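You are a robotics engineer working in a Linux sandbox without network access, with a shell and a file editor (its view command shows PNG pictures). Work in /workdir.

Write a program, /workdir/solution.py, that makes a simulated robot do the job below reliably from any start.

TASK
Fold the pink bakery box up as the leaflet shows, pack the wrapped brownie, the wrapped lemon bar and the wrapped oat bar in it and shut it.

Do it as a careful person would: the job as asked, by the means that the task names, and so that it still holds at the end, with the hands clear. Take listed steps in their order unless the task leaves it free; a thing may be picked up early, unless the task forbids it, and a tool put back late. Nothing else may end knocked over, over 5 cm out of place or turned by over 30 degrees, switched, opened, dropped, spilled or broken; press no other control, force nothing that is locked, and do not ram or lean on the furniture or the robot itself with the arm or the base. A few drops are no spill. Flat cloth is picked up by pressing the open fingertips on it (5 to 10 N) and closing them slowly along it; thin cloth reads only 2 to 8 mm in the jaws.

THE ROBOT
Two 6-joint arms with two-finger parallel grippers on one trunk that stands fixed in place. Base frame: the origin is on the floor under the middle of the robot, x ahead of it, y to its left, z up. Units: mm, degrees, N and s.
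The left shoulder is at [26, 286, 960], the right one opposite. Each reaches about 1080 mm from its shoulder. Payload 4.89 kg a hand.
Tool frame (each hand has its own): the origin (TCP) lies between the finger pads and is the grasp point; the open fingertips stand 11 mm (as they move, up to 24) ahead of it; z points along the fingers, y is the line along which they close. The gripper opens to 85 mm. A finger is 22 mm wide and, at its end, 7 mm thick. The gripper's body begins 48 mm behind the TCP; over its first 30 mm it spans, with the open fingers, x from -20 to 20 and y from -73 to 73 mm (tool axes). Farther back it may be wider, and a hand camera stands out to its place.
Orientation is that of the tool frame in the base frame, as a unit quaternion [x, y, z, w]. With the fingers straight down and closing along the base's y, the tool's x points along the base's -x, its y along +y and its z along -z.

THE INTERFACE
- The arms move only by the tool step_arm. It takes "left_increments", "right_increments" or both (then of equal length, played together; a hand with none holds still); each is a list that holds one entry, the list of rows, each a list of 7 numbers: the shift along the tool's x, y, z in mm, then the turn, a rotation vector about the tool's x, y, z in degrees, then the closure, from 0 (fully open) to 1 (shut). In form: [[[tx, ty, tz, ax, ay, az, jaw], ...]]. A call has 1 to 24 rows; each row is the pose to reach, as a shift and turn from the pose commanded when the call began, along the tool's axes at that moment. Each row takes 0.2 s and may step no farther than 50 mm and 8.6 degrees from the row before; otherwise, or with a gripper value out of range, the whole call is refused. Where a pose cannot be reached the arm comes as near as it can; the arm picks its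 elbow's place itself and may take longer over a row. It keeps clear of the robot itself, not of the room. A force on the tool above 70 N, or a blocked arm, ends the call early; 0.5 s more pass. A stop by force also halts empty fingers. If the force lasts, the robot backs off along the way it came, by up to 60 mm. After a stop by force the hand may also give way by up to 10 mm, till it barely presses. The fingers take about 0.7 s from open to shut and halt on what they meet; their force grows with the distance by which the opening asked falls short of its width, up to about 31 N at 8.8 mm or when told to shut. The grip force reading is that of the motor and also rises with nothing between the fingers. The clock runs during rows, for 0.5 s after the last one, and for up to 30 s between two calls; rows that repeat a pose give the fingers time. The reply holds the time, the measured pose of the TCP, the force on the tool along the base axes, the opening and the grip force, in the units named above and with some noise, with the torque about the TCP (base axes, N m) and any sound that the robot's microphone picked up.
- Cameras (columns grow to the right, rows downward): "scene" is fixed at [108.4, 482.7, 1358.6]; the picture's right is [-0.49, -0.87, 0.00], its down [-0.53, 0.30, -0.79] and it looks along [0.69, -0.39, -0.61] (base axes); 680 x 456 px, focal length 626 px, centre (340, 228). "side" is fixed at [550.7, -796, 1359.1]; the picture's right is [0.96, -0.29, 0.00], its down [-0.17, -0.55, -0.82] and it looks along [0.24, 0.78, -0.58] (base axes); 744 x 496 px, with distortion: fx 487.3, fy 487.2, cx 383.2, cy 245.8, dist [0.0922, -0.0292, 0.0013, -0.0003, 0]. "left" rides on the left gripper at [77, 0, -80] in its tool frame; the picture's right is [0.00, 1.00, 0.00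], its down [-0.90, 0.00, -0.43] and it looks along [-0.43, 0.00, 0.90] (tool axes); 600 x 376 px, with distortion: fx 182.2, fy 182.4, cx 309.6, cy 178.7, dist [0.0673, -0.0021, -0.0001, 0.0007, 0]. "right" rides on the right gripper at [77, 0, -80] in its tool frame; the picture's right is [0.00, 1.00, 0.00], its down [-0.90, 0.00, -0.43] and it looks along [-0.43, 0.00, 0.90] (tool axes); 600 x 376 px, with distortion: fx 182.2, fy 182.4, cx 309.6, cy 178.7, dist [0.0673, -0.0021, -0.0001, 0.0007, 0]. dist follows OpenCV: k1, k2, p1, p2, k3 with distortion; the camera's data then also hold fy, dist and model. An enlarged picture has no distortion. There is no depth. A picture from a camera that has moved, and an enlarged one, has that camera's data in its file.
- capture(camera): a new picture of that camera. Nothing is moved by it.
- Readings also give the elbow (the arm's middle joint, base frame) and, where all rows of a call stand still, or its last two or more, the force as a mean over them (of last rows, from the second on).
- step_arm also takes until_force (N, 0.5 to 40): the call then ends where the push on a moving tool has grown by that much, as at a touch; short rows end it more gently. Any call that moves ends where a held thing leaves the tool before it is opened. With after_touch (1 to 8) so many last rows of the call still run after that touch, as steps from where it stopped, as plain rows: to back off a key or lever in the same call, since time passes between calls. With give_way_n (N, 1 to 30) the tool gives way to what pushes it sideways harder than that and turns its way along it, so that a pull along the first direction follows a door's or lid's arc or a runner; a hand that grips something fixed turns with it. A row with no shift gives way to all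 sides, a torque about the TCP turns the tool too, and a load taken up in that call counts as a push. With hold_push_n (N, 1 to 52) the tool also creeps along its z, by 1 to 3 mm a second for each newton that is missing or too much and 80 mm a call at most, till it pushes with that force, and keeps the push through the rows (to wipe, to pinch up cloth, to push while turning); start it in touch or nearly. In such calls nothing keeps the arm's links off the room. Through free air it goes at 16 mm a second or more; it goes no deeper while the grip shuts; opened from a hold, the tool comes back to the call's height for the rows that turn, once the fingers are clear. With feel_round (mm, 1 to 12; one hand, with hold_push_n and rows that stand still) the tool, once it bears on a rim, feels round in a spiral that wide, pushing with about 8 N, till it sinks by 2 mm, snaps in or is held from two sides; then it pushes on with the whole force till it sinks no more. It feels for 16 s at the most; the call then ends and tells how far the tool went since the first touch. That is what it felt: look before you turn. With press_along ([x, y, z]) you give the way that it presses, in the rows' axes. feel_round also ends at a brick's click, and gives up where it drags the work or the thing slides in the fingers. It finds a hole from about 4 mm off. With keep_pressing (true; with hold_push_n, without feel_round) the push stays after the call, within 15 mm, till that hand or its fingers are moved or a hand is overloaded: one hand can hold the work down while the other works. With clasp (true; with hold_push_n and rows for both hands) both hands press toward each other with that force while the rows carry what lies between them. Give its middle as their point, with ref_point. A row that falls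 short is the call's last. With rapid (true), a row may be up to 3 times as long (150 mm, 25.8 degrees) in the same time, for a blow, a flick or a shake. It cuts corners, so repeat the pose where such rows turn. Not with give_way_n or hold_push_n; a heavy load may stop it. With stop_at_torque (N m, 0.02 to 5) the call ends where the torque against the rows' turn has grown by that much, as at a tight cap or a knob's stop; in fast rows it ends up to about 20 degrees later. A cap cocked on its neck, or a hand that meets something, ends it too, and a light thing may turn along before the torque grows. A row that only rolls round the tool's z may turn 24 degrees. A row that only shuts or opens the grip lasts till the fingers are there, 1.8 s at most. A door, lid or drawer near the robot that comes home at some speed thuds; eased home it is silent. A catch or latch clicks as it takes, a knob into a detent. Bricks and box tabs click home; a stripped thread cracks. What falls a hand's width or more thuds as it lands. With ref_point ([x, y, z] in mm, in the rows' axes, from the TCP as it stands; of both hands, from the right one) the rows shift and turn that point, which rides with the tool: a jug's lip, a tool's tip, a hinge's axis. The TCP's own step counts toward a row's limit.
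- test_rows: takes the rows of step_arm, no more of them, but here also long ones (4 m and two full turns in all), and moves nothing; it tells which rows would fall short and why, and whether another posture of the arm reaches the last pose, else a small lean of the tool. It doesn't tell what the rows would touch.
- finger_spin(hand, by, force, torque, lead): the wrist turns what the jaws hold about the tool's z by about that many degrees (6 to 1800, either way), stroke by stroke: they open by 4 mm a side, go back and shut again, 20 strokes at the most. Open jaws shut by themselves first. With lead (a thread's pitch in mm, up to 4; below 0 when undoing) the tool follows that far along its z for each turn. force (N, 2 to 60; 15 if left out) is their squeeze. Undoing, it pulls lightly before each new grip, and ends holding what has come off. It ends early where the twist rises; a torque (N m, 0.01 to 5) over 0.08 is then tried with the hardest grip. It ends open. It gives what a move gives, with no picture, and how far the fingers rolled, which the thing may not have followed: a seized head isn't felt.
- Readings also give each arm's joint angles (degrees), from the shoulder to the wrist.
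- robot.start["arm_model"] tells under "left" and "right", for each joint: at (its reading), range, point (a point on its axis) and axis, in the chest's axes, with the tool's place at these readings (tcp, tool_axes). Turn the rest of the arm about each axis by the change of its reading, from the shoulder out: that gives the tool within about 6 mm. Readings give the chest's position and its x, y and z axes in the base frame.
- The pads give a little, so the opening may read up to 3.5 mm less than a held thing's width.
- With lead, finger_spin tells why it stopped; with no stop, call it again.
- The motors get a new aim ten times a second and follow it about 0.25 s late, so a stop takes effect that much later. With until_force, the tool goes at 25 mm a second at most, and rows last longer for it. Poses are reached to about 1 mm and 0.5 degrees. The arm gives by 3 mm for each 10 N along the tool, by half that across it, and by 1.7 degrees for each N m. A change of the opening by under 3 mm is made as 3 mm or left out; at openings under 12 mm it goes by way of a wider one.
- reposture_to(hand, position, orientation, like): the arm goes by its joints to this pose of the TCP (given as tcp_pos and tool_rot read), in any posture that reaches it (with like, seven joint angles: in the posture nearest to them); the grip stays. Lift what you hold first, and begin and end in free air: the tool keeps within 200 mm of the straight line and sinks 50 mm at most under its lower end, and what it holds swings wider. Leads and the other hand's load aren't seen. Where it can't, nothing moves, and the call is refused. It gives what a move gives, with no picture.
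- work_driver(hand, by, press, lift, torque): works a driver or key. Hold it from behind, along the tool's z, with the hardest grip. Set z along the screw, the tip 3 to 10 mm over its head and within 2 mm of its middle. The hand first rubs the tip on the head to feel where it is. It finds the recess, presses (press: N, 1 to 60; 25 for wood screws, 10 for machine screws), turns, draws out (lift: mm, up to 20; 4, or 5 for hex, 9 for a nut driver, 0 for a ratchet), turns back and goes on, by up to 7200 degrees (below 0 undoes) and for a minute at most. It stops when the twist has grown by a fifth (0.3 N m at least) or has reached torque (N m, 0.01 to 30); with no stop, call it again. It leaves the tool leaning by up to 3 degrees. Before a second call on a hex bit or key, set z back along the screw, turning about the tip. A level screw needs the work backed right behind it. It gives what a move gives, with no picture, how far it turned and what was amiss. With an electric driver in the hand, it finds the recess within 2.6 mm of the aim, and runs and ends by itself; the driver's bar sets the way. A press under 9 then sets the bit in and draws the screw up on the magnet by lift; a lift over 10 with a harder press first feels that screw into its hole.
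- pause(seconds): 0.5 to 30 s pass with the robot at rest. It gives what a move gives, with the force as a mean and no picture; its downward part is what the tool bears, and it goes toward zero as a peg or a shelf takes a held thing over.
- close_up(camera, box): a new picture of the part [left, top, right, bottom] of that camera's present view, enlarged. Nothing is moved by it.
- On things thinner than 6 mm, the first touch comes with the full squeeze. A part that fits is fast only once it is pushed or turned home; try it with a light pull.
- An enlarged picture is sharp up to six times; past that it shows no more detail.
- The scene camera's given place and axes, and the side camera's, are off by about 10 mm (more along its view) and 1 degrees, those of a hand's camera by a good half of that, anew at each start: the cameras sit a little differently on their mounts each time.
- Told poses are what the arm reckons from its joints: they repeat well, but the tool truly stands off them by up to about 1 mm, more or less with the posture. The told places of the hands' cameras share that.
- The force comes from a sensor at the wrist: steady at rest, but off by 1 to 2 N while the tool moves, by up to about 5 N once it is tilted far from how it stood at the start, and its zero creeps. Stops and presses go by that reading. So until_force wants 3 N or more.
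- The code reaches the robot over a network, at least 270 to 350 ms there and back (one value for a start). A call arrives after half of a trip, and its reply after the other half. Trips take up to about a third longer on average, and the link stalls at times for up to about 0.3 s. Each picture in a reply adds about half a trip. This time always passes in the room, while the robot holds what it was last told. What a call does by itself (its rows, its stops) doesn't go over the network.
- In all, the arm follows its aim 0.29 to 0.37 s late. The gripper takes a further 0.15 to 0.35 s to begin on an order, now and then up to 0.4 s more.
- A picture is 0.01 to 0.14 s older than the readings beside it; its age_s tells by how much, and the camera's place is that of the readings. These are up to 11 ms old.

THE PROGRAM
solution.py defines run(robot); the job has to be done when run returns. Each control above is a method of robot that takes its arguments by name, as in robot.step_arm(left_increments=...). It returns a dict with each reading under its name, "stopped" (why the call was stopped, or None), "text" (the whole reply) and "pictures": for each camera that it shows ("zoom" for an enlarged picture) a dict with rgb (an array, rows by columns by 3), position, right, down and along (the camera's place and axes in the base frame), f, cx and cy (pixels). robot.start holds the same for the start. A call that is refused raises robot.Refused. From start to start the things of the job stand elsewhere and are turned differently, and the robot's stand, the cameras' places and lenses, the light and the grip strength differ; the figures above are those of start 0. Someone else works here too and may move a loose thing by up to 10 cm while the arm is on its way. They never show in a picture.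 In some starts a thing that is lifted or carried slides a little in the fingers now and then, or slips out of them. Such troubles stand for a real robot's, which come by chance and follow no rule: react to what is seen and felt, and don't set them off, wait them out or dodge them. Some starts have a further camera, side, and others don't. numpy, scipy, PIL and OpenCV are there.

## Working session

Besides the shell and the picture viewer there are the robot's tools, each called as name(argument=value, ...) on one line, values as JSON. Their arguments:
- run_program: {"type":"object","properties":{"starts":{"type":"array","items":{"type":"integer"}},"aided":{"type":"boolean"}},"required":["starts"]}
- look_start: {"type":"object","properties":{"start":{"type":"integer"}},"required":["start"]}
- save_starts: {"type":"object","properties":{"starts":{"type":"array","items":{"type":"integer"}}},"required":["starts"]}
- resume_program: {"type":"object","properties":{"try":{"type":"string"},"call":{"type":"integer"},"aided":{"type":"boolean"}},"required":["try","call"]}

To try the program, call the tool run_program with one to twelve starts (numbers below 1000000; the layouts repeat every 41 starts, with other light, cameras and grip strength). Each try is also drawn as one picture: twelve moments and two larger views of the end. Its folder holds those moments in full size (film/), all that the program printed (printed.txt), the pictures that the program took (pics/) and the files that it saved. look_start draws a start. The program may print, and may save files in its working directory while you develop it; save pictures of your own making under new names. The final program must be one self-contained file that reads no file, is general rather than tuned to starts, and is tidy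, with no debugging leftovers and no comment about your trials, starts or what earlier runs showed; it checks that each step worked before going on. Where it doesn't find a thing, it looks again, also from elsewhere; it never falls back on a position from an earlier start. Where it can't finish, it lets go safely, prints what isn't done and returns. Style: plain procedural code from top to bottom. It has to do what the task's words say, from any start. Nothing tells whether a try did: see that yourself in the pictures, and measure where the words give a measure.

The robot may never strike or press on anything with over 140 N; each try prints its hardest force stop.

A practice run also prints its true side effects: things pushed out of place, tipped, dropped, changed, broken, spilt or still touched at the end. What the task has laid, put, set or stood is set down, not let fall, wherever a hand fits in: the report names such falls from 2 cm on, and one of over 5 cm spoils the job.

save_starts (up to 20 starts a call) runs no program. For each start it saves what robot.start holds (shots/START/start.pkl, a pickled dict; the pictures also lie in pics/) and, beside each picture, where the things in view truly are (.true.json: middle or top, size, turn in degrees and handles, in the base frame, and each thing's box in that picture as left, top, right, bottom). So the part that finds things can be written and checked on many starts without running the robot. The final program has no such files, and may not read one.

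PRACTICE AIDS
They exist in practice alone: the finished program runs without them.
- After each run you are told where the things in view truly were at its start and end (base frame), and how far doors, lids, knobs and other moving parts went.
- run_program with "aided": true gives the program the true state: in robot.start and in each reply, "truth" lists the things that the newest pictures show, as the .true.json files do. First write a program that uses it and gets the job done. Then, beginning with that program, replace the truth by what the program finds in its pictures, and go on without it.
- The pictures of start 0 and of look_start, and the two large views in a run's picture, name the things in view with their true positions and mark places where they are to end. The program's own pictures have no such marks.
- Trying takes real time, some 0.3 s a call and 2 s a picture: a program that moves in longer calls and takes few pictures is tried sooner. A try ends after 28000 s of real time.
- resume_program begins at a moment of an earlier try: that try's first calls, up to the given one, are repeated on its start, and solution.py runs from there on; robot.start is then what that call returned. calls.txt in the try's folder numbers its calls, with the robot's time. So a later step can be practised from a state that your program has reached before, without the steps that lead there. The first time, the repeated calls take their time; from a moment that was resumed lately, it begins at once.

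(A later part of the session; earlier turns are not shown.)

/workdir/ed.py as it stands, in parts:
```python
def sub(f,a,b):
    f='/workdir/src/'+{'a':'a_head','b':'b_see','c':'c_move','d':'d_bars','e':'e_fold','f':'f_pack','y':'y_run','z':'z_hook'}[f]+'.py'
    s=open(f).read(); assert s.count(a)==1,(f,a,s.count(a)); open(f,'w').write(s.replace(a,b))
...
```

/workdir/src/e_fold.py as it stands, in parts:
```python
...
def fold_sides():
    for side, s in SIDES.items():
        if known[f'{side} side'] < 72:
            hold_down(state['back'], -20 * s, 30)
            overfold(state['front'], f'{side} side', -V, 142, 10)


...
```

```bash
cd /workdir && cat src/f_pack.py src/y_run.py src/z_hook.py; cat mk.sh mkr.py lg.sh ed.py
```

```text
# ---------------------------------------------------------------- packing and shutting

def bar_lies_at(pic, u):
    """Is the pink floor covered where a bar should lie?"""
    across, along = np.meshgrid(np.arange(-10, 11, 2), np.arange(-32, 33, 2))
    points = to_world(np.dstack([u + across, along, np.full(along.shape, 21)]))
    return sample(pic['pink'], project(pic, points)).mean() < -0.5


def pack_bar(u):
    """Lay a bar on the box's floor at this distance from its middle, pointing at the lid."""
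    bar = min(state['bars'], key=lambda bar: np.linalg.norm(bar[:2] - box_place()[:2]))
    hand, grip = pick_up(bar)
    state['bars'] = [b for b in state['bars'] if b is not bar]
    goal = pose((u, 0, 8), -Z, own(hand), 40)[:2] + (grip[2],)
    travel({other(hand): aside(other(hand), 470)})
    carry(hand, goal, None)
    set_down(hand, goal, 45)


def spread_bars():
    """Open the fingers between the two packed bars, to make room for the third."""
    at = lambda z, gap: pose((0, 0, z), -Z, -V, gap)
    hand = state['front']
    travel({hand: at(32, 0)})
    if move({hand: [at(9, 0)]}, mm=3, until_force=3.5):
        raise Missed('there is no gap between the packed bars')
    move({hand: [at(9, gap) for gap in np.linspace(7, 44, 9)] + [at(9, 44)] * 3
          + [at(9, 36)] * 3 + [at(80, 36)]}, mm=25)


def pack():
    for u in (33, -33, 0):
        for _ in range(4):
            count = len(state['bars'])
            try:
                if u == 0:
                    spread_bars()
                pack_bar(u)
            except Missed as reason:
                let_go(reason)
            if bar_lies_at(look(['back wall']), u):
                break
            find_loose_bars(count)
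        else:
            raise Stuck('a bar could not be laid in the box')


def shut_lid():
    """The back hand brings the lid up and over; the front hand guides the flap in."""
    front, back = state['front'], state['back']
    hinge, top = PANELS['back wall']['crease'], vec(0, 86.6, 54.5)

    def push(hinge, radius, angle, clearance, tilt, gap):
        tip = arc(hinge, V, radius, angle) + arc(0, V, 0, angle) / 1.5 * clearance
        return pose(tip, lean(V, tilt), -U, gap, V)

    def raising(angle):
        return push(hinge, np.interp(angle, (45, 90), (193, 135)), angle, 5, 45, 0)

    def closing(angle):
        v = arc(top, V, 80, 90 + angle)[1]
        room = min(1, (88.3 + np.interp(angle, (45, 62), (8, 0)) - v) / 85)
        return push(top, 80, 90 + angle, np.interp(angle, (0, 45), (4, -0.5)),
                    min(45, np.degrees(np.arccos(room))), 85)

    guiding = lean(-V, 12)
    guide = lambda tip: pose(tip, guiding, -V, 0)
    flap = top + turn(U, 90 + 65) @ (163.1 * V)
    sweep = [guide(arc(flap, V, 44.3, 155 + angle) + 14 * guiding - 11 * turn(U, 12) @ V)
             for angle in np.arange(40, 101, 5)]

    hold_down(front, 0, -87, z=51, tilt=40, force=25)
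    start = max(6, known['back wall'] - 10)
    travel({back: pose(arc(hinge, V, 250, start), lean(V, 45), -U, 0)})
    move({back: [raising(angle) for angle in np.arange(start, 90, 6)] + [raising(90)]
          + [closing(0)] * 3 + [closing(angle) for angle in np.arange(5, 56, 5)]}, mm=15)
    known.update({'back wall': 90, 'lid': 50})
    release([front])
    waiting = shifted(sweep[0], -25 * box_frame()[1] @ V)
    move({front: [shifted(state[front], -40 * box_frame()[1] @ V), waiting]})
    move({back: [closing(angle) for angle in np.arange(58, 71, 3)]})
    move({front: sweep + [guide((0, -84, 62)), guide((0, -84, 55.5))]}, mm=6)
    move({back: [closing(angle) for angle in np.arange(71, 83.1, 1.5)]})
    move({front: [guide((0, -92, 66)), guide((0, -110, 90))]}, mm=10)
    move({back: [closing(angle) for angle in np.arange(84, 93.1, 1.5)]})
    known.update({'lid': 90, 'flap': 90})
    on_lid = lambda z: pose((0, -52, z), lean(-V, 20), -V, 0)
    move({front: [on_lid(90), on_lid(72)]}, mm=15)
    move({front: [on_lid(55)]}, mm=2)
    pause(10)
    move({hand: [shifted(state[hand], 6 * Z)] for hand in HANDS}, mm=2)
    move({hand: [shifted(state[hand], 70 * Z)] for hand in HANDS}, mm=20)


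# ---------------------------------------------------------------- the job

def begin(robot):
    state.update(robot=robot, readings=dict(robot.start), mirror=1, clicks=0, carrying=None,
                 pressing=set(), stood=False)
    known.update(dict.fromkeys([*PANELS, *mount('left'), *mount('right')], 0.0))
    known.update(zip(PLACE, work_place()))
    for hand in HANDS:
        state[hand] = None, None, gap_of(hand)
        state[hand] = measured(hand)


def fold(step, creases, done):
    """Repeat a step until a look at the named creases shows that it is done."""
    for _ in range(3):
        if not known['lid'] and known['flap'] < 35:
            arrange(1)
        try:
            step()
        except Missed as reason:
            let_go(reason)
        look(creases)
        if done():
            return
    raise Stuck('three tries failed')


def stand(least, *names):
    return lambda: all(known[name] >= least for name in names)


def find_things():
    find_loose_bars(3, find_blank())
    arrange(0.5)


def run(robot):
    sides, wings = ['near side', 'far side'], ['near wing', 'far wing']
    ears = [name for name in PANELS if name.endswith('ear')]
    steps = [
        ('find the things and make room', find_things),
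        ('fold the sides', fold, fold_sides, sides, stand(72, *sides)),
        ('fold the ears', fold, fold_ears, [], stand(60, *ears)),
        ('lock the front wall', fold, fold_front, ['front wall'], stand(80, 'front wall')),
        ('stand the back wall up', fold, stand_back_wall, ['back wall', 'flap'],
         lambda: state['stood']),
        ('fold the wings', fold, fold_wings, ['back wall', *wings], stand(75, *wings)),
        ('fold the flap', fold, fold_flap, ['back wall', 'flap'],
         lambda: known['back wall'] >= 12 and known['flap'] >= 35),
        ('pack the bars', pack),
        ('shut the lid', fold, shut_lid, ['lid'], stand(84, 'lid')),
    ]
    begin(robot)
    for index, (_, action, *arguments) in enumerate(steps):
        try:
            action(*arguments)
        except (Stuck, Missed, robot.Refused) as reason:
            let_go(reason)
            print('Not done:', ', '.join(step[0] for step in steps[index:]))
            return
    print('The box is folded, packed and shut.')




# ================================================================ DEV HOOK
from PIL import Image
import pickle
TR={}; TOLD={}
import builtins
def log(*a):
    with open('log.txt','a') as f: builtins.print(*a,file=f)
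def print(*a):
    log('>>>',*a); builtins.print(*a)
def _truth(r):
    for t in r.get('truth') or []: TR[t['name'].replace('pink bakery box ','')]=dict(t,t=r.get('time'))
def _angles():
    o={k:t['now'] for k,t in TR.items() if 'now' in t and abs(t['now']-TOLD.get(k,0))>1.2}
    TOLD.update(o)
    return ' '.join(''.join(w[0] for w in k.split()).upper()+f'={v:.0f}' for k,v in o.items())
def _extra(r):
    s=' | '.join(l for l in r['text'].split('\n') if not l.startswith(('time','left_','right_','chest','left joints','right joints')))
    return s.replace('the force on the tool changed by as much as was asked','touch').replace('the held thing left the tool; the commanded pose is now the measured one','LEFT')[:state.get('w',60)]
import sys
def _where():
    f=sys._getframe(2); n=[]
    while f and len(n)<4: n.append(f.f_code.co_name); f=f.f_back
    return [x for x in n if x not in ('move','_move','press','<genexpr>')][:2]
_note,_move,_capture,_fit,_pause=note,move,capture,fit_box,pause
def note(r):
    _truth(r); state['last']=r; return _note(r)
def _rep(hs,w,goal=None):
    r=state['last']; s=f"[{state['robot']._n} {r['time']:.0f}s {w[0]}]"
    for h in hs:
        s+=f" {h[0].upper()}{np.round(tip_of(h),1).tolist()}".replace(', ',',')
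        if goal and goal[h][-1][0] is not None:
            e=measured(h)[0]-goal[h][-1][0]
            if np.abs(e).max()>2: s+=f" e={np.round(e@box_frame()[1]).astype(int).tolist()}".replace(', ',',')
        s+=f" F={np.round(force_on(h),1).tolist()} g={gap_of(h)}/{r.get(h+'_grasp_force')}".replace(', ',',')
    log(s,_extra(r),_angles())
def move(paths,*a,**k):
    w=_where()
    try: return _move(paths,*a,**k)
    finally:
        if 'last' in state and (w[0] not in ('travel','release','hold_down') or state['last']['stopped'] and 'left the' not in state['last']['text'] or 'reach' in state['last']['text'] or 'hold_push_n' in k): _rep(paths,w,paths)
def pause(s):
    _pause(s); _rep(HANDS,['pause'])
NP=[0]
def capture(hand):
    r=state['robot'].capture(camera=hand); _truth(r); NP[0]+=1
    p=r['pictures'][hand]; pickle.dump((p,hand,dict(known),state['mirror'],r.get('truth'),_where()),open(f'c{NP[0]:02d}.pkl','wb'))
    return dict(classify(p,hand),n=NP[0])
def true_place():
    b=TR.get('pink bakery box')
    if not b: return None
    c=vec(*b['centre']); a=known['heading']+wrap(b['yaw']+90-known['heading'],180)
    return vec(c[0],c[1],a)
def fit_box(pics,names):
    q=_fit(pics,names); t=true_place()
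    cr={n:round(known[n]) for n in names if n in PANELS}
    log(f"fit#{[p['n'] for p in pics]} q={q:.2f} {np.round(box_place(),1).tolist()} err={None if t is None else np.round(box_place()-t,1).tolist()}",cr or '',np.round([known[n] for n in names if ' shift ' in n or ' turn ' in n],1).tolist() or '',_angles())
    p=pics[-1]; im=cv2.resize(p['rgb'],None,fx=2,fy=2,interpolation=cv2.INTER_CUBIC)
    for o in box_outlines(p): cv2.polylines(im,[np.round((o*2+.5)*8).astype(np.int32)],True,(0,255,0),1,cv2.LINE_AA,3)
    Image.fromarray(im).save(f"f{p['n']:02d}.jpg",quality=85)
    return q
_find=find_bars
def find_bars(pic,*a):
    bars=_find(pic,*a); T=[np.r_[t['centre'][:2],t['yaw']] for n,t in TR.items() if n.startswith('wrapped')]
    o=''
    for b in bars:
        o+=f' {np.round(b).astype(int).tolist()}'
        if T:
            e=min(T,key=lambda t:np.hypot(*(t-b)[:2])); o+=f"e({b[0]-e[0]:.0f},{b[1]-e[1]:.0f},{wrap(b[2]-e[2],180):.0f})"
    log(f"bars#{pic['n']}",o); return bars
def snap(name,at=(0,0,30),size=400,cam='side'):
    rb=state['robot']; c=state.setdefault('cams',{}).get(cam) or rb.start.get('pictures',{}).get(cam)
    if c is None: c=rb.capture(camera=cam)['pictures'][cam]
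    state['cams'][cam]=c
    d=to_world(at)-c['position']; z=d@c['along']
    u=c['cx']+c['f']*(d@c['right'])/z; v=c['cy']+c['f']*(d@c['down'])/z; w=size/2*c['f']/z
    H,W=c['rgb'].shape[:2]
    try: r=rb.close_up(camera=cam,box=[int(max(0,u-w)),int(max(0,v-w*.67)),int(min(W,u+w)),int(min(H,v+w*.67))])
    except Exception as e: log('snap',e); return
    _truth(r); NP[0]+=1; Image.fromarray(r['pictures']['zoom']['rgb']).save(f"s{NP[0]:02d}_{name}.png"); log('snap',name,_angles())
def true_bars():
    log('true bars',{n.split()[1]:(np.round(to_box(t['centre'])).tolist(),round(wrap(t['yaw']-known['heading'],180)),t.get('tilt')) for n,t in TR.items() if n.startswith('wrapped')})
_sc=search_crease
def search_crease(pic,name):
    _sc(pic,name)
    if _where()[0]=='stand_back_wall': log('crease',name,known[name])
def _wrapstage(name):
    f=globals()[name]
    def g(*a,**k):
        log(f"=== {name} at call {state['robot']._n} t={state['readings']['time']:.0f}")
        pickle.dump((dict(known),{k:v for k,v in state.items() if k not in('robot','survey','last','readings','cams')}),open(f"st{state['robot']._n}.pkl",'wb'))
        try: return f(*a,**k)
        finally:
            try: snap(name,(0,60,30),560,'side' if 'side' in state['robot'].start.get('pictures',{}) else 'scene')
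            except Exception as e: log('snap failed',e)
    globals()[name]=g
for _n in 'fold_sides fold_ears fold_front stand_back_wall fold_wings fold_flap pack shut_lid'.split(): _wrapstage(_n)
_holds=holds_bar
def holds_bar(*a):
    r=_holds(*a); log('holds',r); true_bars(); return r
#!/bin/bash
# mk.sh dev : main + hook + dev/r.py ; mk.sh hook : main + hook ; mk.sh : main only
cd /workdir
case "$1" in
dev) cat src/[a-y]_*.py src/z_hook.py dev/r.py > solution.py;;
hook) cat src/[a-y]_*.py src/z_hook.py > solution.py;;
*) cat src/[a-y]_*.py > solution.py;;
esac
python3 -m py_compile solution.py
# mkr.py try call 'code'  -> dev/r.py
import pickle,sys,numpy as np
tr,call,code=sys.argv[1:4]
k,s=pickle.load(open(f'runs/{tr}/st{call}.pkl','rb'))
st=pickle.load(open('shots/3/start.pkl','rb'))
body='\n'.join('    '+l for l in code.split('\n'))
open('dev/r.py','w').write(f'''
def run(robot):
    robot.start.setdefault('arm_model',{st['arm_model']!r})
    begin(robot); _truth(robot.start)
    k,s=pickle.loads({pickle.dumps((k,s))!r})
    known.update(k); state.update(s)
{body}
''')
#!/bin/bash
# lg.sh run from_pattern to_pattern
awk -v a="$2" -v b="$3" '$0~a{on=1} on&&$0~b&&!($0~a){exit} on' runs/$1/log.txt | grep -v "^snap" | sed 's/stopped in row [0-9]* ([a-z]* hand): //; s/; the commanded pose now//; s/  */ /g' | cut -c1-${4:-190}
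def sub(f,a,b):
    f='/workdir/src/'+{'a':'a_head','b':'b_see','c':'c_move','d':'d_bars','e':'e_fold','f':'f_pack','y':'y_run','z':'z_hook'}[f]+'.py'
    s=open(f).read(); assert s.count(a)==1,(f,a,s.count(a)); open(f,'w').write(s.replace(a,b))
def fun(f,name,new):
    """replace a top-level function"""
    import re
    f='/workdir/src/'+{'a':'a_head','b':'b_see','c':'c_move','d':'d_bars','e':'e_fold','f':'f_pack','y':'y_run','z':'z_hook'}[f]+'.py'
    s=open(f).read(); i=s.index(f'\ndef {name}(')+1; j=s.index('\n\n\n',i)
    open(f,'w').write(s[:i]+new.strip('\n')+s[j:] if new else s[:i]+s[j+3:])
```

```bash
cd /workdir && ls runs | tail -30; for s in 7 9 0 31 11 14; do echo "--- $s"; ./lg.sh 034_start$s "=== fold_front" "=== stand_back|>>>" 170 | head -34; done
```

```text
026_start2
026_start3
026_start35
027_start3
027_start35
027_start4
028_start12
028_start14
028_start3
028_start7
029_start0
029_start12
029_start14
029_start24
029_start31
029_start35
029_start7
029_start9
030_start24
031_start24
032_start24
033_start24
034_start0
034_start11
034_start12
034_start14
034_start31
034_start35
034_start7
034_start9
--- 7
=== fold_front at call 149 t=392
[152 401s pin] R[0.1,20.7,8.6] F=[0.3,0.4,1.2] g=44.8/0.0 
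[153 403s pin] R[1.2,20.2,6.0] F=[-5.7,1.1,34.1] g=49.7/7.8 
[155 411s pry] L[1.3,-180.5,1.9] e=[1,1,4] F=[-0.1,-0.8,1.1] g=45.2/0.2 touch 
[156 412s pry] L[-0.6,-182.5,1.8] F=[0.1,-0.1,1.5] g=45.2/0.0 
[157 415s pry] L[-0.1,-174.2,1.6] e=[0,-7,0] F=[-1.6,-3.3,1.5] g=46.1/1.0 touch 
[158 416s pry] L[-0.2,-172.8,1.5] e=[0,-3,0] F=[0.5,-9.2,1.6] g=47.5/4.4 
[160 424s pry] L[-0.7,-157.7,54.6] F=[0.5,-0.5,-0.1] g=45.5/0.1 WT=12 IW=1
[161 426s raise_front_wall] L[-0.3,-181.7,4.9] F=[-0.1,-0.7,0.4] g=45.2/0.3 
[162 430s raise_front_wall] L[-1.2,-55.1,93.6] F=[0.8,-1.6,2.5] g=46.1/1.0 RS=79 RFE=86 FW=77 WT=31 IW=12 LFE=87
[163 434s raise_front_wall] L[-1.1,-165.1,117.1] F=[0.0,-0.7,-0.2] g=45.5/0.1 RFE=84 FW=36 WT=16 IW=3 LFE=83
[166 447s roll_front_wall] L[-0.3,-82.3,18.4] F=[0.7,-0.4,5.2] g=67.7/1.0 RS=80 RFE=88 FW=81 WT=37 IW=59 LFE=88
[167 449s lock_front_wall] L[-0.5,-82.1,21.0] e=[-1,1,2] F=[0.9,0.1,4.8] g=64.8/1.2 
[168 451s lock_front_wall] L[-0.5,-82.1,21.0] e=[-1,1,2] F=[0.6,0.1,4.8] g=64.8/1.7 
[169 454s lock_front_wall] L[-0.5,-82.1,21.0] e=[-1,1,2] F=[0.8,0.0,4.8] g=64.8/1.8 
[170 456s lock_front_wall] L[-0.5,-82.1,21.0] e=[-1,1,2] F=[0.6,0.0,4.9] g=64.8/2.0 
[171 458s lock_front_wall] L[-34.2,-82.4,21.2] e=[1,1,3] F=[3.7,0.7,6.2] g=73.3/1.7 RFE=91 FW=79 WT=33 IW=66 LFE=90
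[175 467s lock_front_wall] R[48.1,-81.0,61.9] e=[0,1,14] F=[0.2,-1.0,2.0] g=0.0/10.4 touch 
[176 469s lock_front_wall] R[48.0,-81.5,59.4] F=[-6.9,1.4,21.0] g=0.0/10.5 RS=82 LS=82 RFE=89 WT=31 IW=76 LFE=88
[177 476s lock_front_wall] L[-35.5,-80.6,23.9] e=[-1,2,6] F=[-1.5,2.2,2.6] g=61.2/2.1 RS=85 LS=85 WT=34 IW=80
[178 479s lock_front_wall] R[49.3,-84.0,56.2] F=[-7.3,-1.1,40.5] g=0.0/10.5 BW=-2 WT=38 IW=78
[179 481s lock_front_wall] L[-33.8,-81.3,19.1] e=[1,2,8] F=[3.8,-0.3,4.9] g=62.5/1.2 RS=87 LS=87 FW=78 WT=47 IW=70
[180 483s lock_front_wall] L[-34.6,-81.1,20.4] e=[0,2,6] F=[0.9,0.6,3.5] g=59.9/1.2 WT=52 IW=66
[182 488s lock_front_wall] L[-34.4,-80.9,23.3] e=[0,2,5] F=[0.1,1.2,3.4] g=58.3/2.2 R[47.5,-81.9,66.3] F=[-0.1,0.1,1.4] g=0.0/16.4 BW=-0 FW=75 WT=46 IW=69
[183 490s lock_front_wall] R[47.3,-81.7,56.3] e=[-1,0,8] F=[0.0,-0.1,1.5] g=0.0/9.7 touch 
[184 493s lock_front_wall] R[47.6,-82.3,55.4] F=[-5.1,3.3,22.7] g=0.0/10.5 IW=70
[185 500s lock_front_wall] L[-35.0,-81.3,24.6] e=[0,2,7] F=[1.1,-2.8,1.6] g=56.3/1.8 RS=88 LS=88 WT=48
[186 502s lock_front_wall] R[48.7,-84.1,54.1] F=[-10.8,4.4,47.6] g=0.0/10.5 BW=-2 WT=53 IW=66
[187 505s lock_front_wall] L[-33.9,-81.4,20.6] e=[1,2,9] F=[2.5,-3.2,5.9] g=59.2/1.8 RS=90 LS=90 WT=57 IW=63
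[188 507s lock_front_wall] L[-34.5,-81.4,21.3] e=[0,2,7] F=[2.9,-2.2,2.8] g=59.2/2.4 
[191 512s lock_front_wall] L[-35.2,-80.0,25.9] e=[0,3,8] F=[-0.1,0.1,0.8] g=57.2/2.9 R[48.0,-82.2,66.3] F=[0.3,-0.3,1.1] g=0.0/16.0 BW=-0 RS=88 LS=88 WT=50 IW=66
[192 514s lock_front_wall] R[48.0,-82.0,55.8] e=[0,0,8] F=[0.0,-0.3,1.5] g=0.0/9.7 touch 
[193 517s lock_front_wall] R[48.2,-82.6,55.1] F=[-5.6,3.7,21.1] g=0.0/10.2 
[194 524s lock_front_wall] L[-35.2,-80.8,26.9] e=[0,2,9] F=[2.3,-3.2,0.1] g=56.9/3.7 WT=52
--- 9
=== fold_front at call 161 t=426
[164 436s pin] R[1.1,20.2,8.7] F=[-0.8,-0.0,-0.9] g=44.8/0.1 
[165 439s pin] R[2.0,20.0,6.3] F=[-5.7,1.9,33.8] g=48.8/8.4 
[167 445s pry] L[-0.4,-181.6,1.7] e=[0,0,4] F=[-0.9,0.8,1.5] g=44.8/0.2 touch 
[168 447s pry] L[-0.1,-181.0,1.7] F=[-1.8,0.8,3.7] g=45.2/0.2 
[169 450s pry] L[0.6,-176.2,2.0] e=[1,-10,1] F=[1.1,-1.5,1.6] g=45.2/1.2 touch 
[170 451s pry] L[0.5,-175.1,1.5] e=[1,-3,0] F=[1.3,-9.3,2.9] g=47.2/5.5 
[172 459s pry] L[-0.6,-160.5,53.7] F=[-0.4,-0.0,0.2] g=44.8/0.1 WT=13 IW=2
[173 461s raise_front_wall] L[-0.7,-182.1,4.0] F=[-0.2,0.1,1.0] g=44.8/0.1 
[174 466s raise_front_wall] L[-0.6,-55.1,92.6] F=[0.5,-1.2,2.7] g=45.2/1.0 RFE=87 FW=78 WT=33 IW=11 LFE=87
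[175 469s raise_front_wall] L[-0.4,-164.6,115.3] F=[-0.2,0.3,0.4] g=44.8/0.1 RFE=83 FW=37 WT=17 IW=4 LFE=84
[182 491s roll_front_wall] L[0.8,-81.7,19.1] e=[1,2,3] F=[1.3,4.9,6.7] g=48.5/4.0 RFE=88 FW=81 WT=38 IW=66 LFE=88
[183 493s lock_front_wall] L[0.8,-82.8,19.9] F=[1.9,2.6,4.6] g=47.5/4.4 RS=82
[184 495s lock_front_wall] L[0.8,-82.8,19.9] F=[2.1,2.3,4.8] g=47.5/4.4 
[185 497s lock_front_wall] L[0.8,-83.0,19.9] F=[2.1,2.0,4.9] g=47.5/4.1 FW=80
[186 499s lock_front_wall] L[0.8,-83.1,19.9] F=[2.1,2.1,4.7] g=47.5/3.9 
[188 504s lock_front_wall] L[-32.9,-82.7,22.2] e=[2,1,4] F=[4.2,0.6,9.1] g=53.5/3.0 FW=77 WT=33 IW=73
[192 512s lock_front_wall] R[47.1,-82.4,59.8] e=[-1,0,12] F=[-1.0,0.6,-0.2] g=0.0/15.2 touch 
[193 515s lock_front_wall] R[47.3,-81.9,57.0] F=[-6.4,5.0,22.1] g=0.0/14.7 RS=84 FW=79 WT=28 LS=84 IW=84
[194 522s lock_front_wall] L[-32.4,-83.2,25.3] e=[2,0,7] F=[1.0,-2.6,3.6] g=48.5/4.9 RS=85 WT=33 LS=85 IW=80
[195 524s lock_front_wall] R[48.5,-83.3,55.7] F=[-10.0,5.3,41.2] g=0.0/15.2 BW=-1 WT=38 IW=78
[196 526s lock_front_wall] L[-31.8,-84.0,21.2] e=[3,-1,10] F=[2.8,-4.1,10.2] g=50.5/3.8 RS=86 FW=78 WT=44 LS=86 IW=72
[197 529s lock_front_wall] L[-31.9,-84.4,20.8] e=[3,-1,7] F=[3.3,-3.8,3.8] g=50.8/4.2 WT=49 IW=68
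[199 532s lock_front_wall] L[-32.9,-82.0,23.9] e=[2,1,6] F=[-1.4,1.2,3.1] g=49.2/4.6 R[48.0,-82.5,66.9] F=[-0.3,0.4,-0.5] g=0.0/20.0 BW=-0 WT=41 IW=74
[200 534s lock_front_wall] R[48.3,-82.6,56.8] e=[0,-1,9] F=[-0.5,0.6,0.5] g=0.0/15.1 touch 
[201 537s lock_front_wall] R[48.5,-83.4,56.0] F=[-6.8,3.0,21.2] g=0.0/15.3 
[202 544s lock_front_wall] L[-32.7,-83.2,25.2] e=[2,0,7] F=[2.0,-2.5,2.3] g=48.5/4.7 WT=44 IW=72
[203 547s lock_front_wall] R[49.6,-84.9,55.0] F=[-12.0,6.5,49.1] g=0.0/15.4 BW=-2 WT=49 IW=69
[204 549s lock_front_wall] L[-32.3,-84.1,22.3] e=[3,-1,11] F=[3.0,-6.3,11.1] g=50.5/4.9 RS=88 FW=77 WT=58 LS=88 IW=60
[205 551s lock_front_wall] L[-32.5,-84.2,21.8] e=[2,-1,8] F=[3.7,-3.5,4.0] g=50.8/4.8 WT=65 IW=54
[207 554s lock_front_wall] L[-32.6,-82.5,25.0] e=[2,1,7] F=[-0.4,0.5,2.6] g=47.5/5.0 R[47.6,-82.2,66.8] F=[-0.0,0.5,-1.2] g=0.0/19.6 BW=-0 WT=51 IW=66
[208 557s lock_front_wall] R[48.6,-82.3,56.4] e=[1,0,8] F=[0.5,0.6,0.3] g=0.0/15.4 touch 
[209 559s lock_front_wall] R[48.7,-83.2,55.5] F=[-5.6,4.6,22.6] g=0.0/15.4 WT=54 IW=63
[210 566s lock_front_wall] L[-32.7,-83.0,25.9] e=[2,0,8] F=[0.6,-2.2,1.4] g=47.2/5.5 FW=75 WT=58 IW=59
--- 0
=== fold_front at call 150 t=432
[153 442s pin] L[-0.4,19.7,8.1] F=[0.2,-0.3,-0.2] g=44.8/0.0 
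[154 444s pin] L[0.4,19.6,6.9] F=[-3.8,2.3,34.7] g=47.9/8.3 
[156 452s pry] R[0.8,-181.9,2.3] e=[1,0,4] F=[-0.4,0.5,0.7] g=44.8/0.1 touch 
[157 453s pry] R[0.4,-182.0,2.3] F=[0.4,-0.1,0.5] g=44.8/0.3 
[158 456s pry] R[-0.1,-174.9,2.1] e=[0,-8,0] F=[-1.2,-1.1,0.6] g=45.2/0.2 touch 
[159 457s pry] R[0.1,-173.8,1.8] e=[0,-3,0] F=[-1.3,-9.1,-0.2] g=46.4/4.8 
[161 465s pry] R[-0.1,-158.5,54.8] F=[-0.3,0.2,-1.3] g=44.8/0.2 WT=13
[162 467s raise_front_wall] R[0.1,-182.0,4.8] F=[0.1,0.1,-0.4] g=44.8/0.1 
[163 472s raise_front_wall] R[-0.2,-54.7,92.7] F=[-0.3,-1.5,1.7] g=45.2/0.7 FW=78 WT=33 RFE=87 IW=11
[164 476s raise_front_wall] R[-0.1,-163.6,116.7] F=[-0.1,0.2,-0.9] g=44.8/0.1 FW=37 WT=17 RFE=84 IW=3
[167 490s roll_front_wall] R[0.1,-75.5,33.6] e=[0,8,17] F=[-9.5,15.1,35.0] g=27.4/28.0 LFE=89 LS=84 RS=84 FW=89 WT=31 RFE=89 IW=109
[168 493s lock_front_wall] R[0.3,-80.2,25.0] e=[0,3,6] F=[-2.0,5.7,12.4] g=16.7/7.8 LS=87 RS=87 WT=50 IW=114
[170 497s lock_front_wall] R[-34.6,-82.1,18.8] F=[2.0,4.5,-1.1] g=15.2/1.9 FW=90 IW=122
[174 505s lock_front_wall] L[47.1,-81.5,58.5] e=[-1,1,10] F=[0.4,-0.1,1.1] g=0.0/21.1 touch IW=121
[175 508s lock_front_wall] L[47.4,-82.7,57.8] F=[-5.7,4.4,21.3] g=0.0/20.8 WT=51 IW=119
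[176 510s lock_front_wall] R[-34.2,-85.5,18.7] e=[1,-2,1] F=[2.7,-4.5,-1.7] g=9.5/26.9 WT=59 IW=120
[177 513s lock_front_wall] L[47.9,-82.2,56.7] F=[-9.6,9.8,41.2] g=0.0/20.9 LS=88 BW=-1 RS=88 WT=60 IW=119
[178 515s lock_front_wall] R[-33.6,-85.6,18.5] e=[1,-2,7] F=[0.7,-5.4,10.4] g=9.5/27.6 WT=63 IW=116
[179 518s lock_front_wall] R[-35.7,-83.5,14.4] F=[-0.2,-0.9,-2.5] g=17.5/0.9 heard: click, click LS=90 RS=90 WT=93 IW=87
[181 521s lock_front_wall] R[-64.2,-83.3,81.3] F=[0.0,0.4,-1.7] g=28.5/0.0 
fit#[21] q=0.95 [716.5, -114.2, 91.1] err=[1.5, -0.2, 0.1] 
fit#[21] q=0.93 [716.6, -113.5, 91.1] err=[1.6, 0.5, 0.1] {'front wall': 89} 
--- 31
=== fold_front at call 145 t=390
[148 401s pin] R[0.3,20.6,8.6] F=[0.4,0.6,0.3] g=45.0/0.0 
[149 404s pin] R[1.1,20.1,7.4] F=[-4.9,3.8,34.3] g=47.1/9.0 
[151 411s pry] L[-0.1,-180.9,2.1] e=[0,1,4] F=[-0.8,-0.0,1.2] g=45.6/0.2 touch 
[152 412s pry] L[-0.2,-181.6,2.6] F=[0.2,1.1,1.6] g=45.3/0.0 
[153 415s pry] L[0.1,-174.0,2.2] e=[0,-7,1] F=[-1.3,-1.5,0.7] g=45.6/1.0 touch 
[154 417s pry] L[-0.1,-173.2,2.2] e=[0,-3,0] F=[-0.2,-8.2,0.3] g=46.8/4.8 
[156 425s pry] L[-0.6,-158.3,54.0] F=[-0.3,0.2,-0.5] g=45.3/0.1 IW=2 WT=13
[157 427s raise_front_wall] L[-0.3,-181.5,4.2] F=[0.1,0.8,0.4] g=45.3/0.0 
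[158 431s raise_front_wall] L[-1.4,-55.3,92.9] F=[0.8,-0.9,1.8] g=45.6/0.6 IW=12 WT=33 FW=76 RFE=86 LFE=87
[159 435s raise_front_wall] L[-0.5,-165.1,115.9] F=[-0.2,1.0,-0.6] g=45.3/0.1 IW=3 WT=16 FW=36 RFE=84 LFE=85
[162 449s roll_front_wall] L[-0.6,-74.9,34.6] e=[-1,8,18] F=[-7.6,16.9,38.4] g=27.6/28.2 IW=108 WT=29 FW=89 RFE=89 LFE=89 RS=84 LS=84
[163 452s lock_front_wall] L[-0.8,-79.9,26.3] e=[-1,3,7] F=[-4.1,6.2,17.2] g=17.1/11.4 IW=115 WT=48 RS=87 LS=87
[165 456s lock_front_wall] L[-34.2,-82.6,18.2] F=[3.0,2.3,0.8] g=14.9/2.1 IW=122 WT=52 FW=90
[169 464s lock_front_wall] R[47.8,-82.6,59.0] e=[0,0,11] F=[-0.1,0.6,0.0] g=0.0/23.9 touch IW=121 WT=50
[170 467s lock_front_wall] R[47.7,-83.1,58.1] F=[-5.2,3.8,21.1] g=0.0/23.7 IW=115 WT=56
[171 470s lock_front_wall] L[-34.2,-85.4,17.9] F=[3.7,-4.6,-0.5] g=9.3/28.8 IW=119 WT=61 RS=88 LS=88
[172 472s lock_front_wall] R[48.5,-82.3,57.5] F=[-8.2,7.3,40.7] g=0.0/23.8 IW=117 WT=62
[173 474s lock_front_wall] L[-33.6,-85.6,17.7] e=[1,-2,7] F=[1.4,-8.4,11.7] g=9.3/28.7 IW=115 WT=65
[174 477s lock_front_wall] L[-35.5,-83.6,14.5] F=[-0.1,-1.7,-0.4] g=17.1/0.0 heard: click, click IW=85 WT=95 RS=90 LS=90 BW=-1
[176 480s lock_front_wall] L[-63.8,-84.0,81.0] F=[-0.1,-1.8,-1.2] g=27.9/0.0 WT=93
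fit#[23] q=0.90 [710.7, 119.9, -86.8] err=[2.7, 0.9, -0.8] 
fit#[23] q=0.91 [710.2, 119.2, -86.7] err=[2.2, 0.2, -0.7] {'front wall': 88} 
--- 11
=== fold_front at call 134 t=386
[137 396s pin] L[1.1,20.3,8.2] F=[-0.3,-0.7,0.0] g=44.9/0.1 
[138 399s pin] L[1.3,19.9,6.3] F=[-5.6,1.2,34.6] g=48.5/8.7 
[140 407s pry] R[0.1,-181.4,2.5] e=[0,0,5] F=[0.4,0.0,1.6] g=45.1/0.6 touch 
[141 408s pry] R[0.6,-181.5,2.7] F=[-1.3,1.1,2.1] g=45.1/0.1 
[142 411s pry] R[0.6,-174.7,2.5] e=[1,-8,1] F=[-0.6,-1.6,1.8] g=45.6/0.7 touch; the commanded pose no 
[143 412s pry] R[0.7,-173.3,2.0] e=[1,-2,0] F=[0.8,-9.4,-0.5] g=47.3/4.7 
[145 420s pry] R[-0.4,-158.2,54.4] F=[0.3,0.3,0.0] g=45.1/0.1 WT=13
[146 423s raise_front_wall] R[-0.2,-181.3,4.5] F=[-0.7,0.4,0.1] g=45.1/0.1 
[147 427s raise_front_wall] R[0.1,-54.1,92.9] F=[0.1,-1.3,2.6] g=45.6/0.8 FW=77 LFE=86 WT=34 IW=12
[148 431s raise_front_wall] R[0.1,-163.8,116.0] F=[-0.0,0.8,0.1] g=45.1/0.2 FW=36 LFE=84 WT=17 IW=3
[151 446s roll_front_wall] R[0.9,-74.3,26.0] e=[1,9,10] F=[-0.5,21.4,23.3] g=50.9/15.2 LS=84 RS=84 FW=89 LFE=89 WT=31 IW=108 RFE=89
[152 449s lock_front_wall] R[1.1,-80.3,24.7] e=[1,3,6] F=[1.0,6.1,10.5] g=16.8/4.9 LS=87 RS=87 WT=52 IW=113
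[153 452s lock_front_wall] R[-34.3,-80.4,17.5] e=[1,3,-1] F=[1.2,3.4,0.2] g=15.1/1.4 FW=90 WT=49 IW=122
[157 460s lock_front_wall] L[48.1,-81.6,58.2] e=[0,0,10] F=[0.6,0.2,1.6] g=0.0/11.8 touch 
[158 463s lock_front_wall] L[48.4,-82.4,57.7] F=[-5.4,3.7,21.9] g=0.0/11.4 WT=52 IW=118
[159 466s lock_front_wall] R[-33.6,-84.1,17.4] F=[0.1,-3.8,-1.5] g=9.6/20.6 WT=60 IW=120
[160 468s lock_front_wall] L[49.5,-81.3,56.6] F=[-8.8,8.9,41.6] g=0.0/12.4 WT=62 IW=118
[161 471s lock_front_wall] R[-33.1,-84.1,15.5] e=[2,-1,4] F=[2.2,-5.6,5.8] g=9.6/21.5 LS=89 RS=89 WT=79 IW=101
[162 473s lock_front_wall] R[-34.9,-82.2,13.7] F=[-1.2,-0.3,-0.6] g=16.3/0.3 heard: click, click BW=-2 WT=94 IW=86
[164 477s lock_front_wall] R[-63.9,-82.1,80.5] F=[-1.8,0.7,-1.1] g=27.6/0.1 BW=-0
fit#[20] q=0.91 [709.0, -108.7, 87.7] err=[3.0, -0.7, 0.7] 
fit#[20] q=0.93 [708.9, -107.9, 87.6] err=[2.9, 0.1, 0.6] {'front wall': 89} 
--- 14
=== fold_front at call 126 t=352
[129 362s pin] L[0.0,19.6,8.5] F=[1.7,-1.1,1.5] g=44.8/0.0 
[130 365s pin] L[1.0,19.7,7.1] F=[-4.0,3.0,35.7] g=46.7/9.2 
[132 372s pry] R[1.0,-181.8,2.5] e=[1,0,5] F=[-0.2,0.6,1.7] g=45.1/0.0 touch 
[133 373s pry] R[-0.7,-181.6,2.2] F=[0.8,0.8,0.6] g=45.1/0.0 
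[134 376s pry] R[-0.4,-174.2,2.5] e=[0,-7,1] F=[-1.5,-0.5,1.2] g=45.1/0.9 touch; the commanded pose no 
[135 378s pry] R[0.2,-173.5,2.1] e=[0,-3,0] F=[-3.0,-9.0,0.4] g=46.4/5.2 
[137 386s pry] R[0.3,-157.8,54.9] F=[0.2,0.6,-0.5] g=45.1/0.1 WT=14
[138 388s raise_front_wall] R[-0.3,-182.2,5.0] F=[0.8,0.7,-0.8] g=45.1/0.1 
[139 392s raise_front_wall] R[-0.1,-54.8,94.1] F=[0.8,-1.4,2.4] g=45.1/1.4 LFE=86 IW=10 WT=38 FW=74 RFE=86
[140 396s raise_front_wall] R[0.5,-165.0,116.5] F=[0.1,0.6,0.2] g=45.1/0.0 LFE=83 IW=1 WT=18 FW=35 RFE=83
[143 410s roll_front_wall] R[0.6,-74.5,35.3] e=[1,8,19] F=[-8.4,17.9,38.0] g=28.0/27.1 LFE=89 IW=108 WT=28 LS=84 FW=89 RS=84 RFE=89
[144 413s lock_front_wall] R[0.7,-79.5,26.9] e=[1,3,8] F=[0.4,9.2,16.1] g=17.9/12.9 IW=115 WT=46 LS=86 RS=86
[146 418s lock_front_wall] R[-33.8,-82.8,18.6] F=[2.8,6.0,2.1] g=14.4/1.8 IW=122 WT=52 LS=88 FW=90 RS=88
[150 425s lock_front_wall] L[46.8,-82.0,58.6] e=[-1,0,11] F=[1.1,-0.5,1.8] g=0.0/27.0 touch IW=121 WT=50
[151 428s lock_front_wall] L[47.4,-83.0,58.1] F=[-4.5,3.1,22.2] g=0.0/26.8 IW=119 WT=52
[152 431s lock_front_wall] R[-34.0,-85.8,18.1] e=[1,-2,0] F=[3.8,-2.6,-0.3] g=9.1/32.8 IW=121 WT=59
[153 433s lock_front_wall] L[48.0,-82.3,57.2] F=[-10.6,7.6,40.8] g=0.0/26.6 IW=119 WT=60
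[154 436s lock_front_wall] R[-33.1,-85.7,18.1] e=[2,-2,7] F=[2.1,-4.1,11.4] g=9.1/32.8 IW=117 WT=63
[155 438s lock_front_wall] R[-34.6,-84.2,14.7] F=[-0.3,1.9,0.4] g=17.3/0.0 IW=108 WT=70 BW=-2
[157 442s lock_front_wall] R[-35.1,-84.0,18.1] F=[-0.0,1.1,-0.4] g=15.2/1.9 L[48.0,-82.2,66.4] F=[0.3,-0.4,0.7] g=0.0/28.8 IW=110 WT=62 BW=1
[158 444s lock_front_wall] L[48.5,-82.7,58.6] e=[0,-1,11] F=[0.7,-0.7,1.5] g=0.0/29.2 touch 
[159 447s lock_front_wall] L[48.1,-82.6,56.0] F=[-3.5,3.1,20.9] g=0.0/26.6 IW=100 WT=73 FW=89
[160 450s lock_front_wall] R[-35.3,-85.8,17.2] e=[0,-2,-1] F=[-0.5,-3.1,2.6] g=9.6/31.5 IW=108
[161 452s lock_front_wall] L[49.0,-82.4,55.5] F=[-8.9,9.1,48.8] g=0.0/26.6 IW=106 WT=74 BW=-1
[162 455s lock_front_wall] R[-34.2,-86.0,16.6] e=[1,-3,6] F=[0.4,-6.5,10.3] g=9.6/31.9 heard: click, click IW=100 WT=81
[163 458s lock_front_wall] R[-35.2,-83.8,13.3] F=[-0.5,2.2,0.0] g=17.3/0.0 IW=85 WT=95 LS=90 RS=90
[165 463s lock_front_wall] R[-63.3,-84.0,81.1] F=[-0.4,1.7,-0.4] g=28.5/0.0 WT=93
fit#[19] q=0.92 [707.2, -111.7, 88.0] err=[2.2, -1.7, -0.0] 
fit#[19] q=0.93 [707.2, -110.5, 87.9] err=[2.2, -0.5, -0.1] {'front wall': 88} 
```

```bash
cd /workdir && grep "===" runs/034_start7/log.txt runs/034_start9/log.txt; ./lg.sh 034_start7 "=== fold_sides" "=== fold_front" 170; for s in 0 7 9 11 12 14 31 35; do echo -n "$s: "; ./lg.sh 034_start$s "=== fold_sides" "=== fold_ears" 400 | grep -o "[RL]S=[0-9]*" | tr '\n' ' '; echo; done
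```

```text
runs/034_start7/log.txt:=== fold_sides at call 63 t=131
runs/034_start7/log.txt:=== fold_ears at call 108 t=256
runs/034_start7/log.txt:=== fold_front at call 149 t=392
runs/034_start7/log.txt:=== fold_front at call 204 t=547
runs/034_start7/log.txt:=== fold_front at call 239 t=639
runs/034_start9/log.txt:=== fold_sides at call 75 t=159
runs/034_start9/log.txt:=== fold_ears at call 120 t=286
runs/034_start9/log.txt:=== fold_front at call 161 t=426
runs/034_start9/log.txt:=== fold_front at call 220 t=591
runs/034_start9/log.txt:=== fold_front at call 246 t=661
=== fold_sides at call 63 t=131
[66 141s pin] R[19.6,30.5,7.5] F=[-0.0,0.4,1.5] g=45.5/0.4 
[67 143s pin] R[21.0,30.1,6.2] F=[-4.6,2.8,35.7] g=48.8/8.1 
[69 149s pry] L[-129.0,-24.8,-1.3] F=[-0.9,-0.6,2.0] g=45.2/0.1 
[70 150s pry] L[-128.9,-24.8,-1.3] F=[-0.8,-0.6,1.9] g=45.2/0.0 
[71 153s pry] L[-121.5,-24.8,-1.1] e=[-6,0,1] F=[-1.7,-1.1,1.4] g=45.5/0.5 touch 
[72 156s pry] L[-119.1,-24.9,-1.7] e=[-3,0,0] F=[-11.9,-2.0,3.3] g=48.4/6.5 
[75 165s pry] L[-109.5,-25.4,48.6] F=[0.0,-0.2,-0.1] g=44.8/0.1 RS=18
[76 166s get_behind] L[-133.7,-24.9,55.5] F=[0.1,-0.2,0.0] g=44.8/0.0 
[77 168s get_behind] L[-128.4,-25.3,9.6] F=[-0.8,-0.6,0.0] g=44.8/0.0 
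[79 176s overfold] L[-45.0,-25.0,34.0] e=[1,0,3] F=[-3.3,-1.1,3.9] g=25.6/1.5 RS=134
[80 186s pause] L[-44.8,-24.9,33.9] F=[-2.7,-0.5,3.6] g=25.2/0.9 R[22.5,30.1,6.3] F=[-1.8,0.9,34.1] g=49.1/7.8 
[81 189s overfold] L[-91.0,-25.2,102.9] F=[-0.2,-0.6,-1.1] g=50.0/0.1 RS=80
[86 198s pin] R[-20.0,29.6,7.7] F=[0.1,0.9,1.2] g=44.5/0.1 
[87 200s pin] R[-19.0,29.0,6.3] F=[-5.0,0.4,34.8] g=48.8/7.2 
[89 205s pry] L[132.0,-24.5,1.5] e=[2,1,4] F=[-1.5,-1.3,3.0] g=45.2/0.1 
[90 206s pry] L[131.3,-24.5,2.2] F=[-0.8,-0.8,0.4] g=45.2/0.1 
[91 210s pry] L[121.9,-24.4,4.1] e=[7,1,3] F=[-1.3,-1.2,1.8] g=44.8/0.1 touch 
[92 211s pry] L[129.5,-25.5,7.1] F=[-0.4,-0.6,0.8] g=45.2/0.1 
[93 212s pry] L[130.5,-25.3,1.3] F=[-1.0,-1.4,4.9] g=45.5/0.3 
[94 215s pry] L[124.0,-25.6,1.6] e=[9,-1,1] F=[0.6,-0.8,2.9] g=45.5/0.3 touch 
[95 216s pry] L[122.3,-25.3,1.0] e=[4,0,0] F=[10.8,-0.5,2.3] g=48.1/5.8 
[97 224s pry] L[112.5,-25.2,48.2] e=[0,0,-2] F=[-0.6,-0.4,0.6] g=45.2/0.1 LS=17
[98 226s get_behind] L[134.9,-24.9,51.8] e=[0,0,-3] F=[-1.0,-0.4,0.3] g=45.2/0.1 
[99 228s get_behind] L[128.6,-24.6,6.3] e=[0,1,-3] F=[-0.6,-0.7,0.9] g=45.2/0.1 
[101 235s overfold] L[48.1,-24.7,31.6] e=[2,0,1] F=[4.8,-1.1,4.4] g=26.5/2.8 LBE=-5 LS=137 LFE=-5
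[102 246s pause] L[47.8,-24.6,31.2] F=[4.5,-1.2,4.0] g=26.5/2.3 R[-18.9,29.1,6.2] F=[-5.2,0.8,34.9] g=49.1/7.9 LBE=-7 LFE=-7
[103 249s overfold] L[91.4,-24.4,100.0] e=[0,1,-2] F=[-0.5,-0.5,-0.1] g=50.0/0.1 LBE=-1 LS=82 LFE=-1
fit#[19] q=0.74 [707.4, 92.1, -89.0] err=[-1.6, 0.1, -0.0] 
fit#[19] q=0.95 [708.1, 92.2, -89.2] err=[-0.9, 0.2, -0.2] {'near side': 80, 'far side': 78} 
=== fold_ears at call 108 t=256
[111 265s pin] R[-0.4,45.0,8.4] F=[-0.1,0.5,1.1] g=44.5/0.0 
[112 267s pin] R[0.9,44.3,6.2] F=[-4.8,1.9,35.0] g=49.1/8.1 
[116 282s twist_ear] L[-69.9,-42.5,31.3] F=[-0.5,0.3,-0.7] g=7.6/2.7 RFE=145
[117 286s pause] L[-69.4,-42.8,31.3] F=[0.2,0.7,-0.6] g=7.9/2.1 R[1.3,44.1,6.1] F=[-4.0,1.6,34.4] g=49.7/8.6 
[118 291s twist_ear] L[-47.5,-82.9,31.6] F=[-0.7,-3.6,1.0] g=3.2/15.4 RFE=91
[119 294s twist_ear] L[-46.9,-81.0,101.7] e=[-1,2,-1] F=[0.1,-0.5,0.3] g=23.9/0.1 RFE=84
[122 305s twist_ear] L[68.0,-44.2,29.8] e=[-1,0,-3] F=[0.1,-0.1,-1.3] g=7.6/2.6 LFE=143
[123 310s pause] L[67.9,-44.3,29.7] F=[0.7,-1.0,-1.4] g=7.6/2.5 R[1.7,43.9,6.0] F=[-3.5,1.2,34.4] g=49.7/9.1 
[124 314s twist_ear] L[45.1,-83.6,30.8] e=[-1,0,-2] F=[-1.7,-1.7,1.4] g=3.2/14.7 LFE=90
[125 317s twist_ear] L[45.4,-82.6,99.9] e=[-1,1,-3] F=[-0.3,-0.3,0.5] g=23.9/0.1 LFE=83
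[130 328s pin] L[-1.6,-114.1,7.6] F=[-2.4,-1.8,5.3] g=45.2/0.2 
[131 331s pin] L[-0.5,-113.8,6.0] F=[-5.7,-0.4,35.4] g=49.7/8.2 
[135 346s twist_ear] R[-68.3,45.0,33.5] F=[-0.6,-0.8,0.9] g=7.6/1.1 RBE=144
[136 351s pause] L[-0.5,-113.8,6.2] F=[-3.8,0.8,35.5] g=49.1/8.3 R[-68.1,45.3,33.3] F=[-0.2,-1.3,0.8] g=7.9/1.2 
[137 355s twist_ear] R[-45.3,83.6,33.9] F=[2.0,1.3,2.0] g=3.2/15.1 RBE=90
[138 358s twist_ear] R[-45.4,83.3,103.9] F=[0.2,0.2,0.3] g=23.9/0.1 RBE=84
[141 371s twist_ear] R[69.1,43.7,32.7] F=[0.4,-0.1,1.4] g=6.8/1.0 LBE=145 LS=81
[142 376s pause] L[-0.8,-113.4,6.1] F=[-4.4,1.3,34.8] g=49.1/8.2 R[69.1,43.7,32.7] F=[0.5,-0.4,1.4] g=6.8/1.3 
[143 380s twist_ear] R[46.9,84.4,32.8] F=[-0.3,3.4,2.0] g=3.2/15.0 LBE=90
[144 384s twist_ear] R[47.2,83.1,103.0] F=[0.2,0.2,0.2] g=23.9/0.1 LBE=84
fit#[21] q=0.91 [707.7, 91.8, -89.4] err=[-0.3, -0.2, -0.4] 
fit#[21] q=0.91 [707.6, 91.9, -89.4] err=[-0.4, -0.1, -0.4] 
0: LS=5 RS=18 RS=136 RS=81 LS=20 LS=136 LS=81 
7: RS=18 RS=134 RS=80 LS=17 LS=137 LS=82 
9: RS=20 RS=135 RS=80 LS=17 LS=137 LS=82 
11: LS=16 LS=136 LS=81 RS=18 RS=136 RS=81 
12: LS=18 LS=135 LS=81 RS=2 RS=18 RS=136 RS=81 
14: LS=18 LS=135 LS=81 RS=18 RS=137 RS=82 
31: RS=16 RS=136 RS=81 LS=18 LS=137 LS=82 
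35: LS=19 LS=136 LS=81 RS=18 RS=136 RS=82 
```

```bash
cd /workdir && PYTHONPATH=/workdir python3 - <<'E'
from ed import *
sub('e',"-V, 142, 10)","-V, 155, 10)")
E
python3 mkr.py 034_start7 63 "sides=['near side','far side']
ears=[n for n in PANELS if n.endswith('ear')]
fold_sides(); look(sides)
fold_ears(); look()
fold_front(); look(['front wall'])" && ./mk.sh dev && sed -n 60,66p runs/034_start7/calls.txt | cut -c1-150
```

```text
60 127.7 s step_arm
61 131.4 s step_arm
62 131.7 s capture
63 135.7 s step_arm
64 139.6 s step_arm
65 140.9 s step_arm
66 142.9 s step_arm
```

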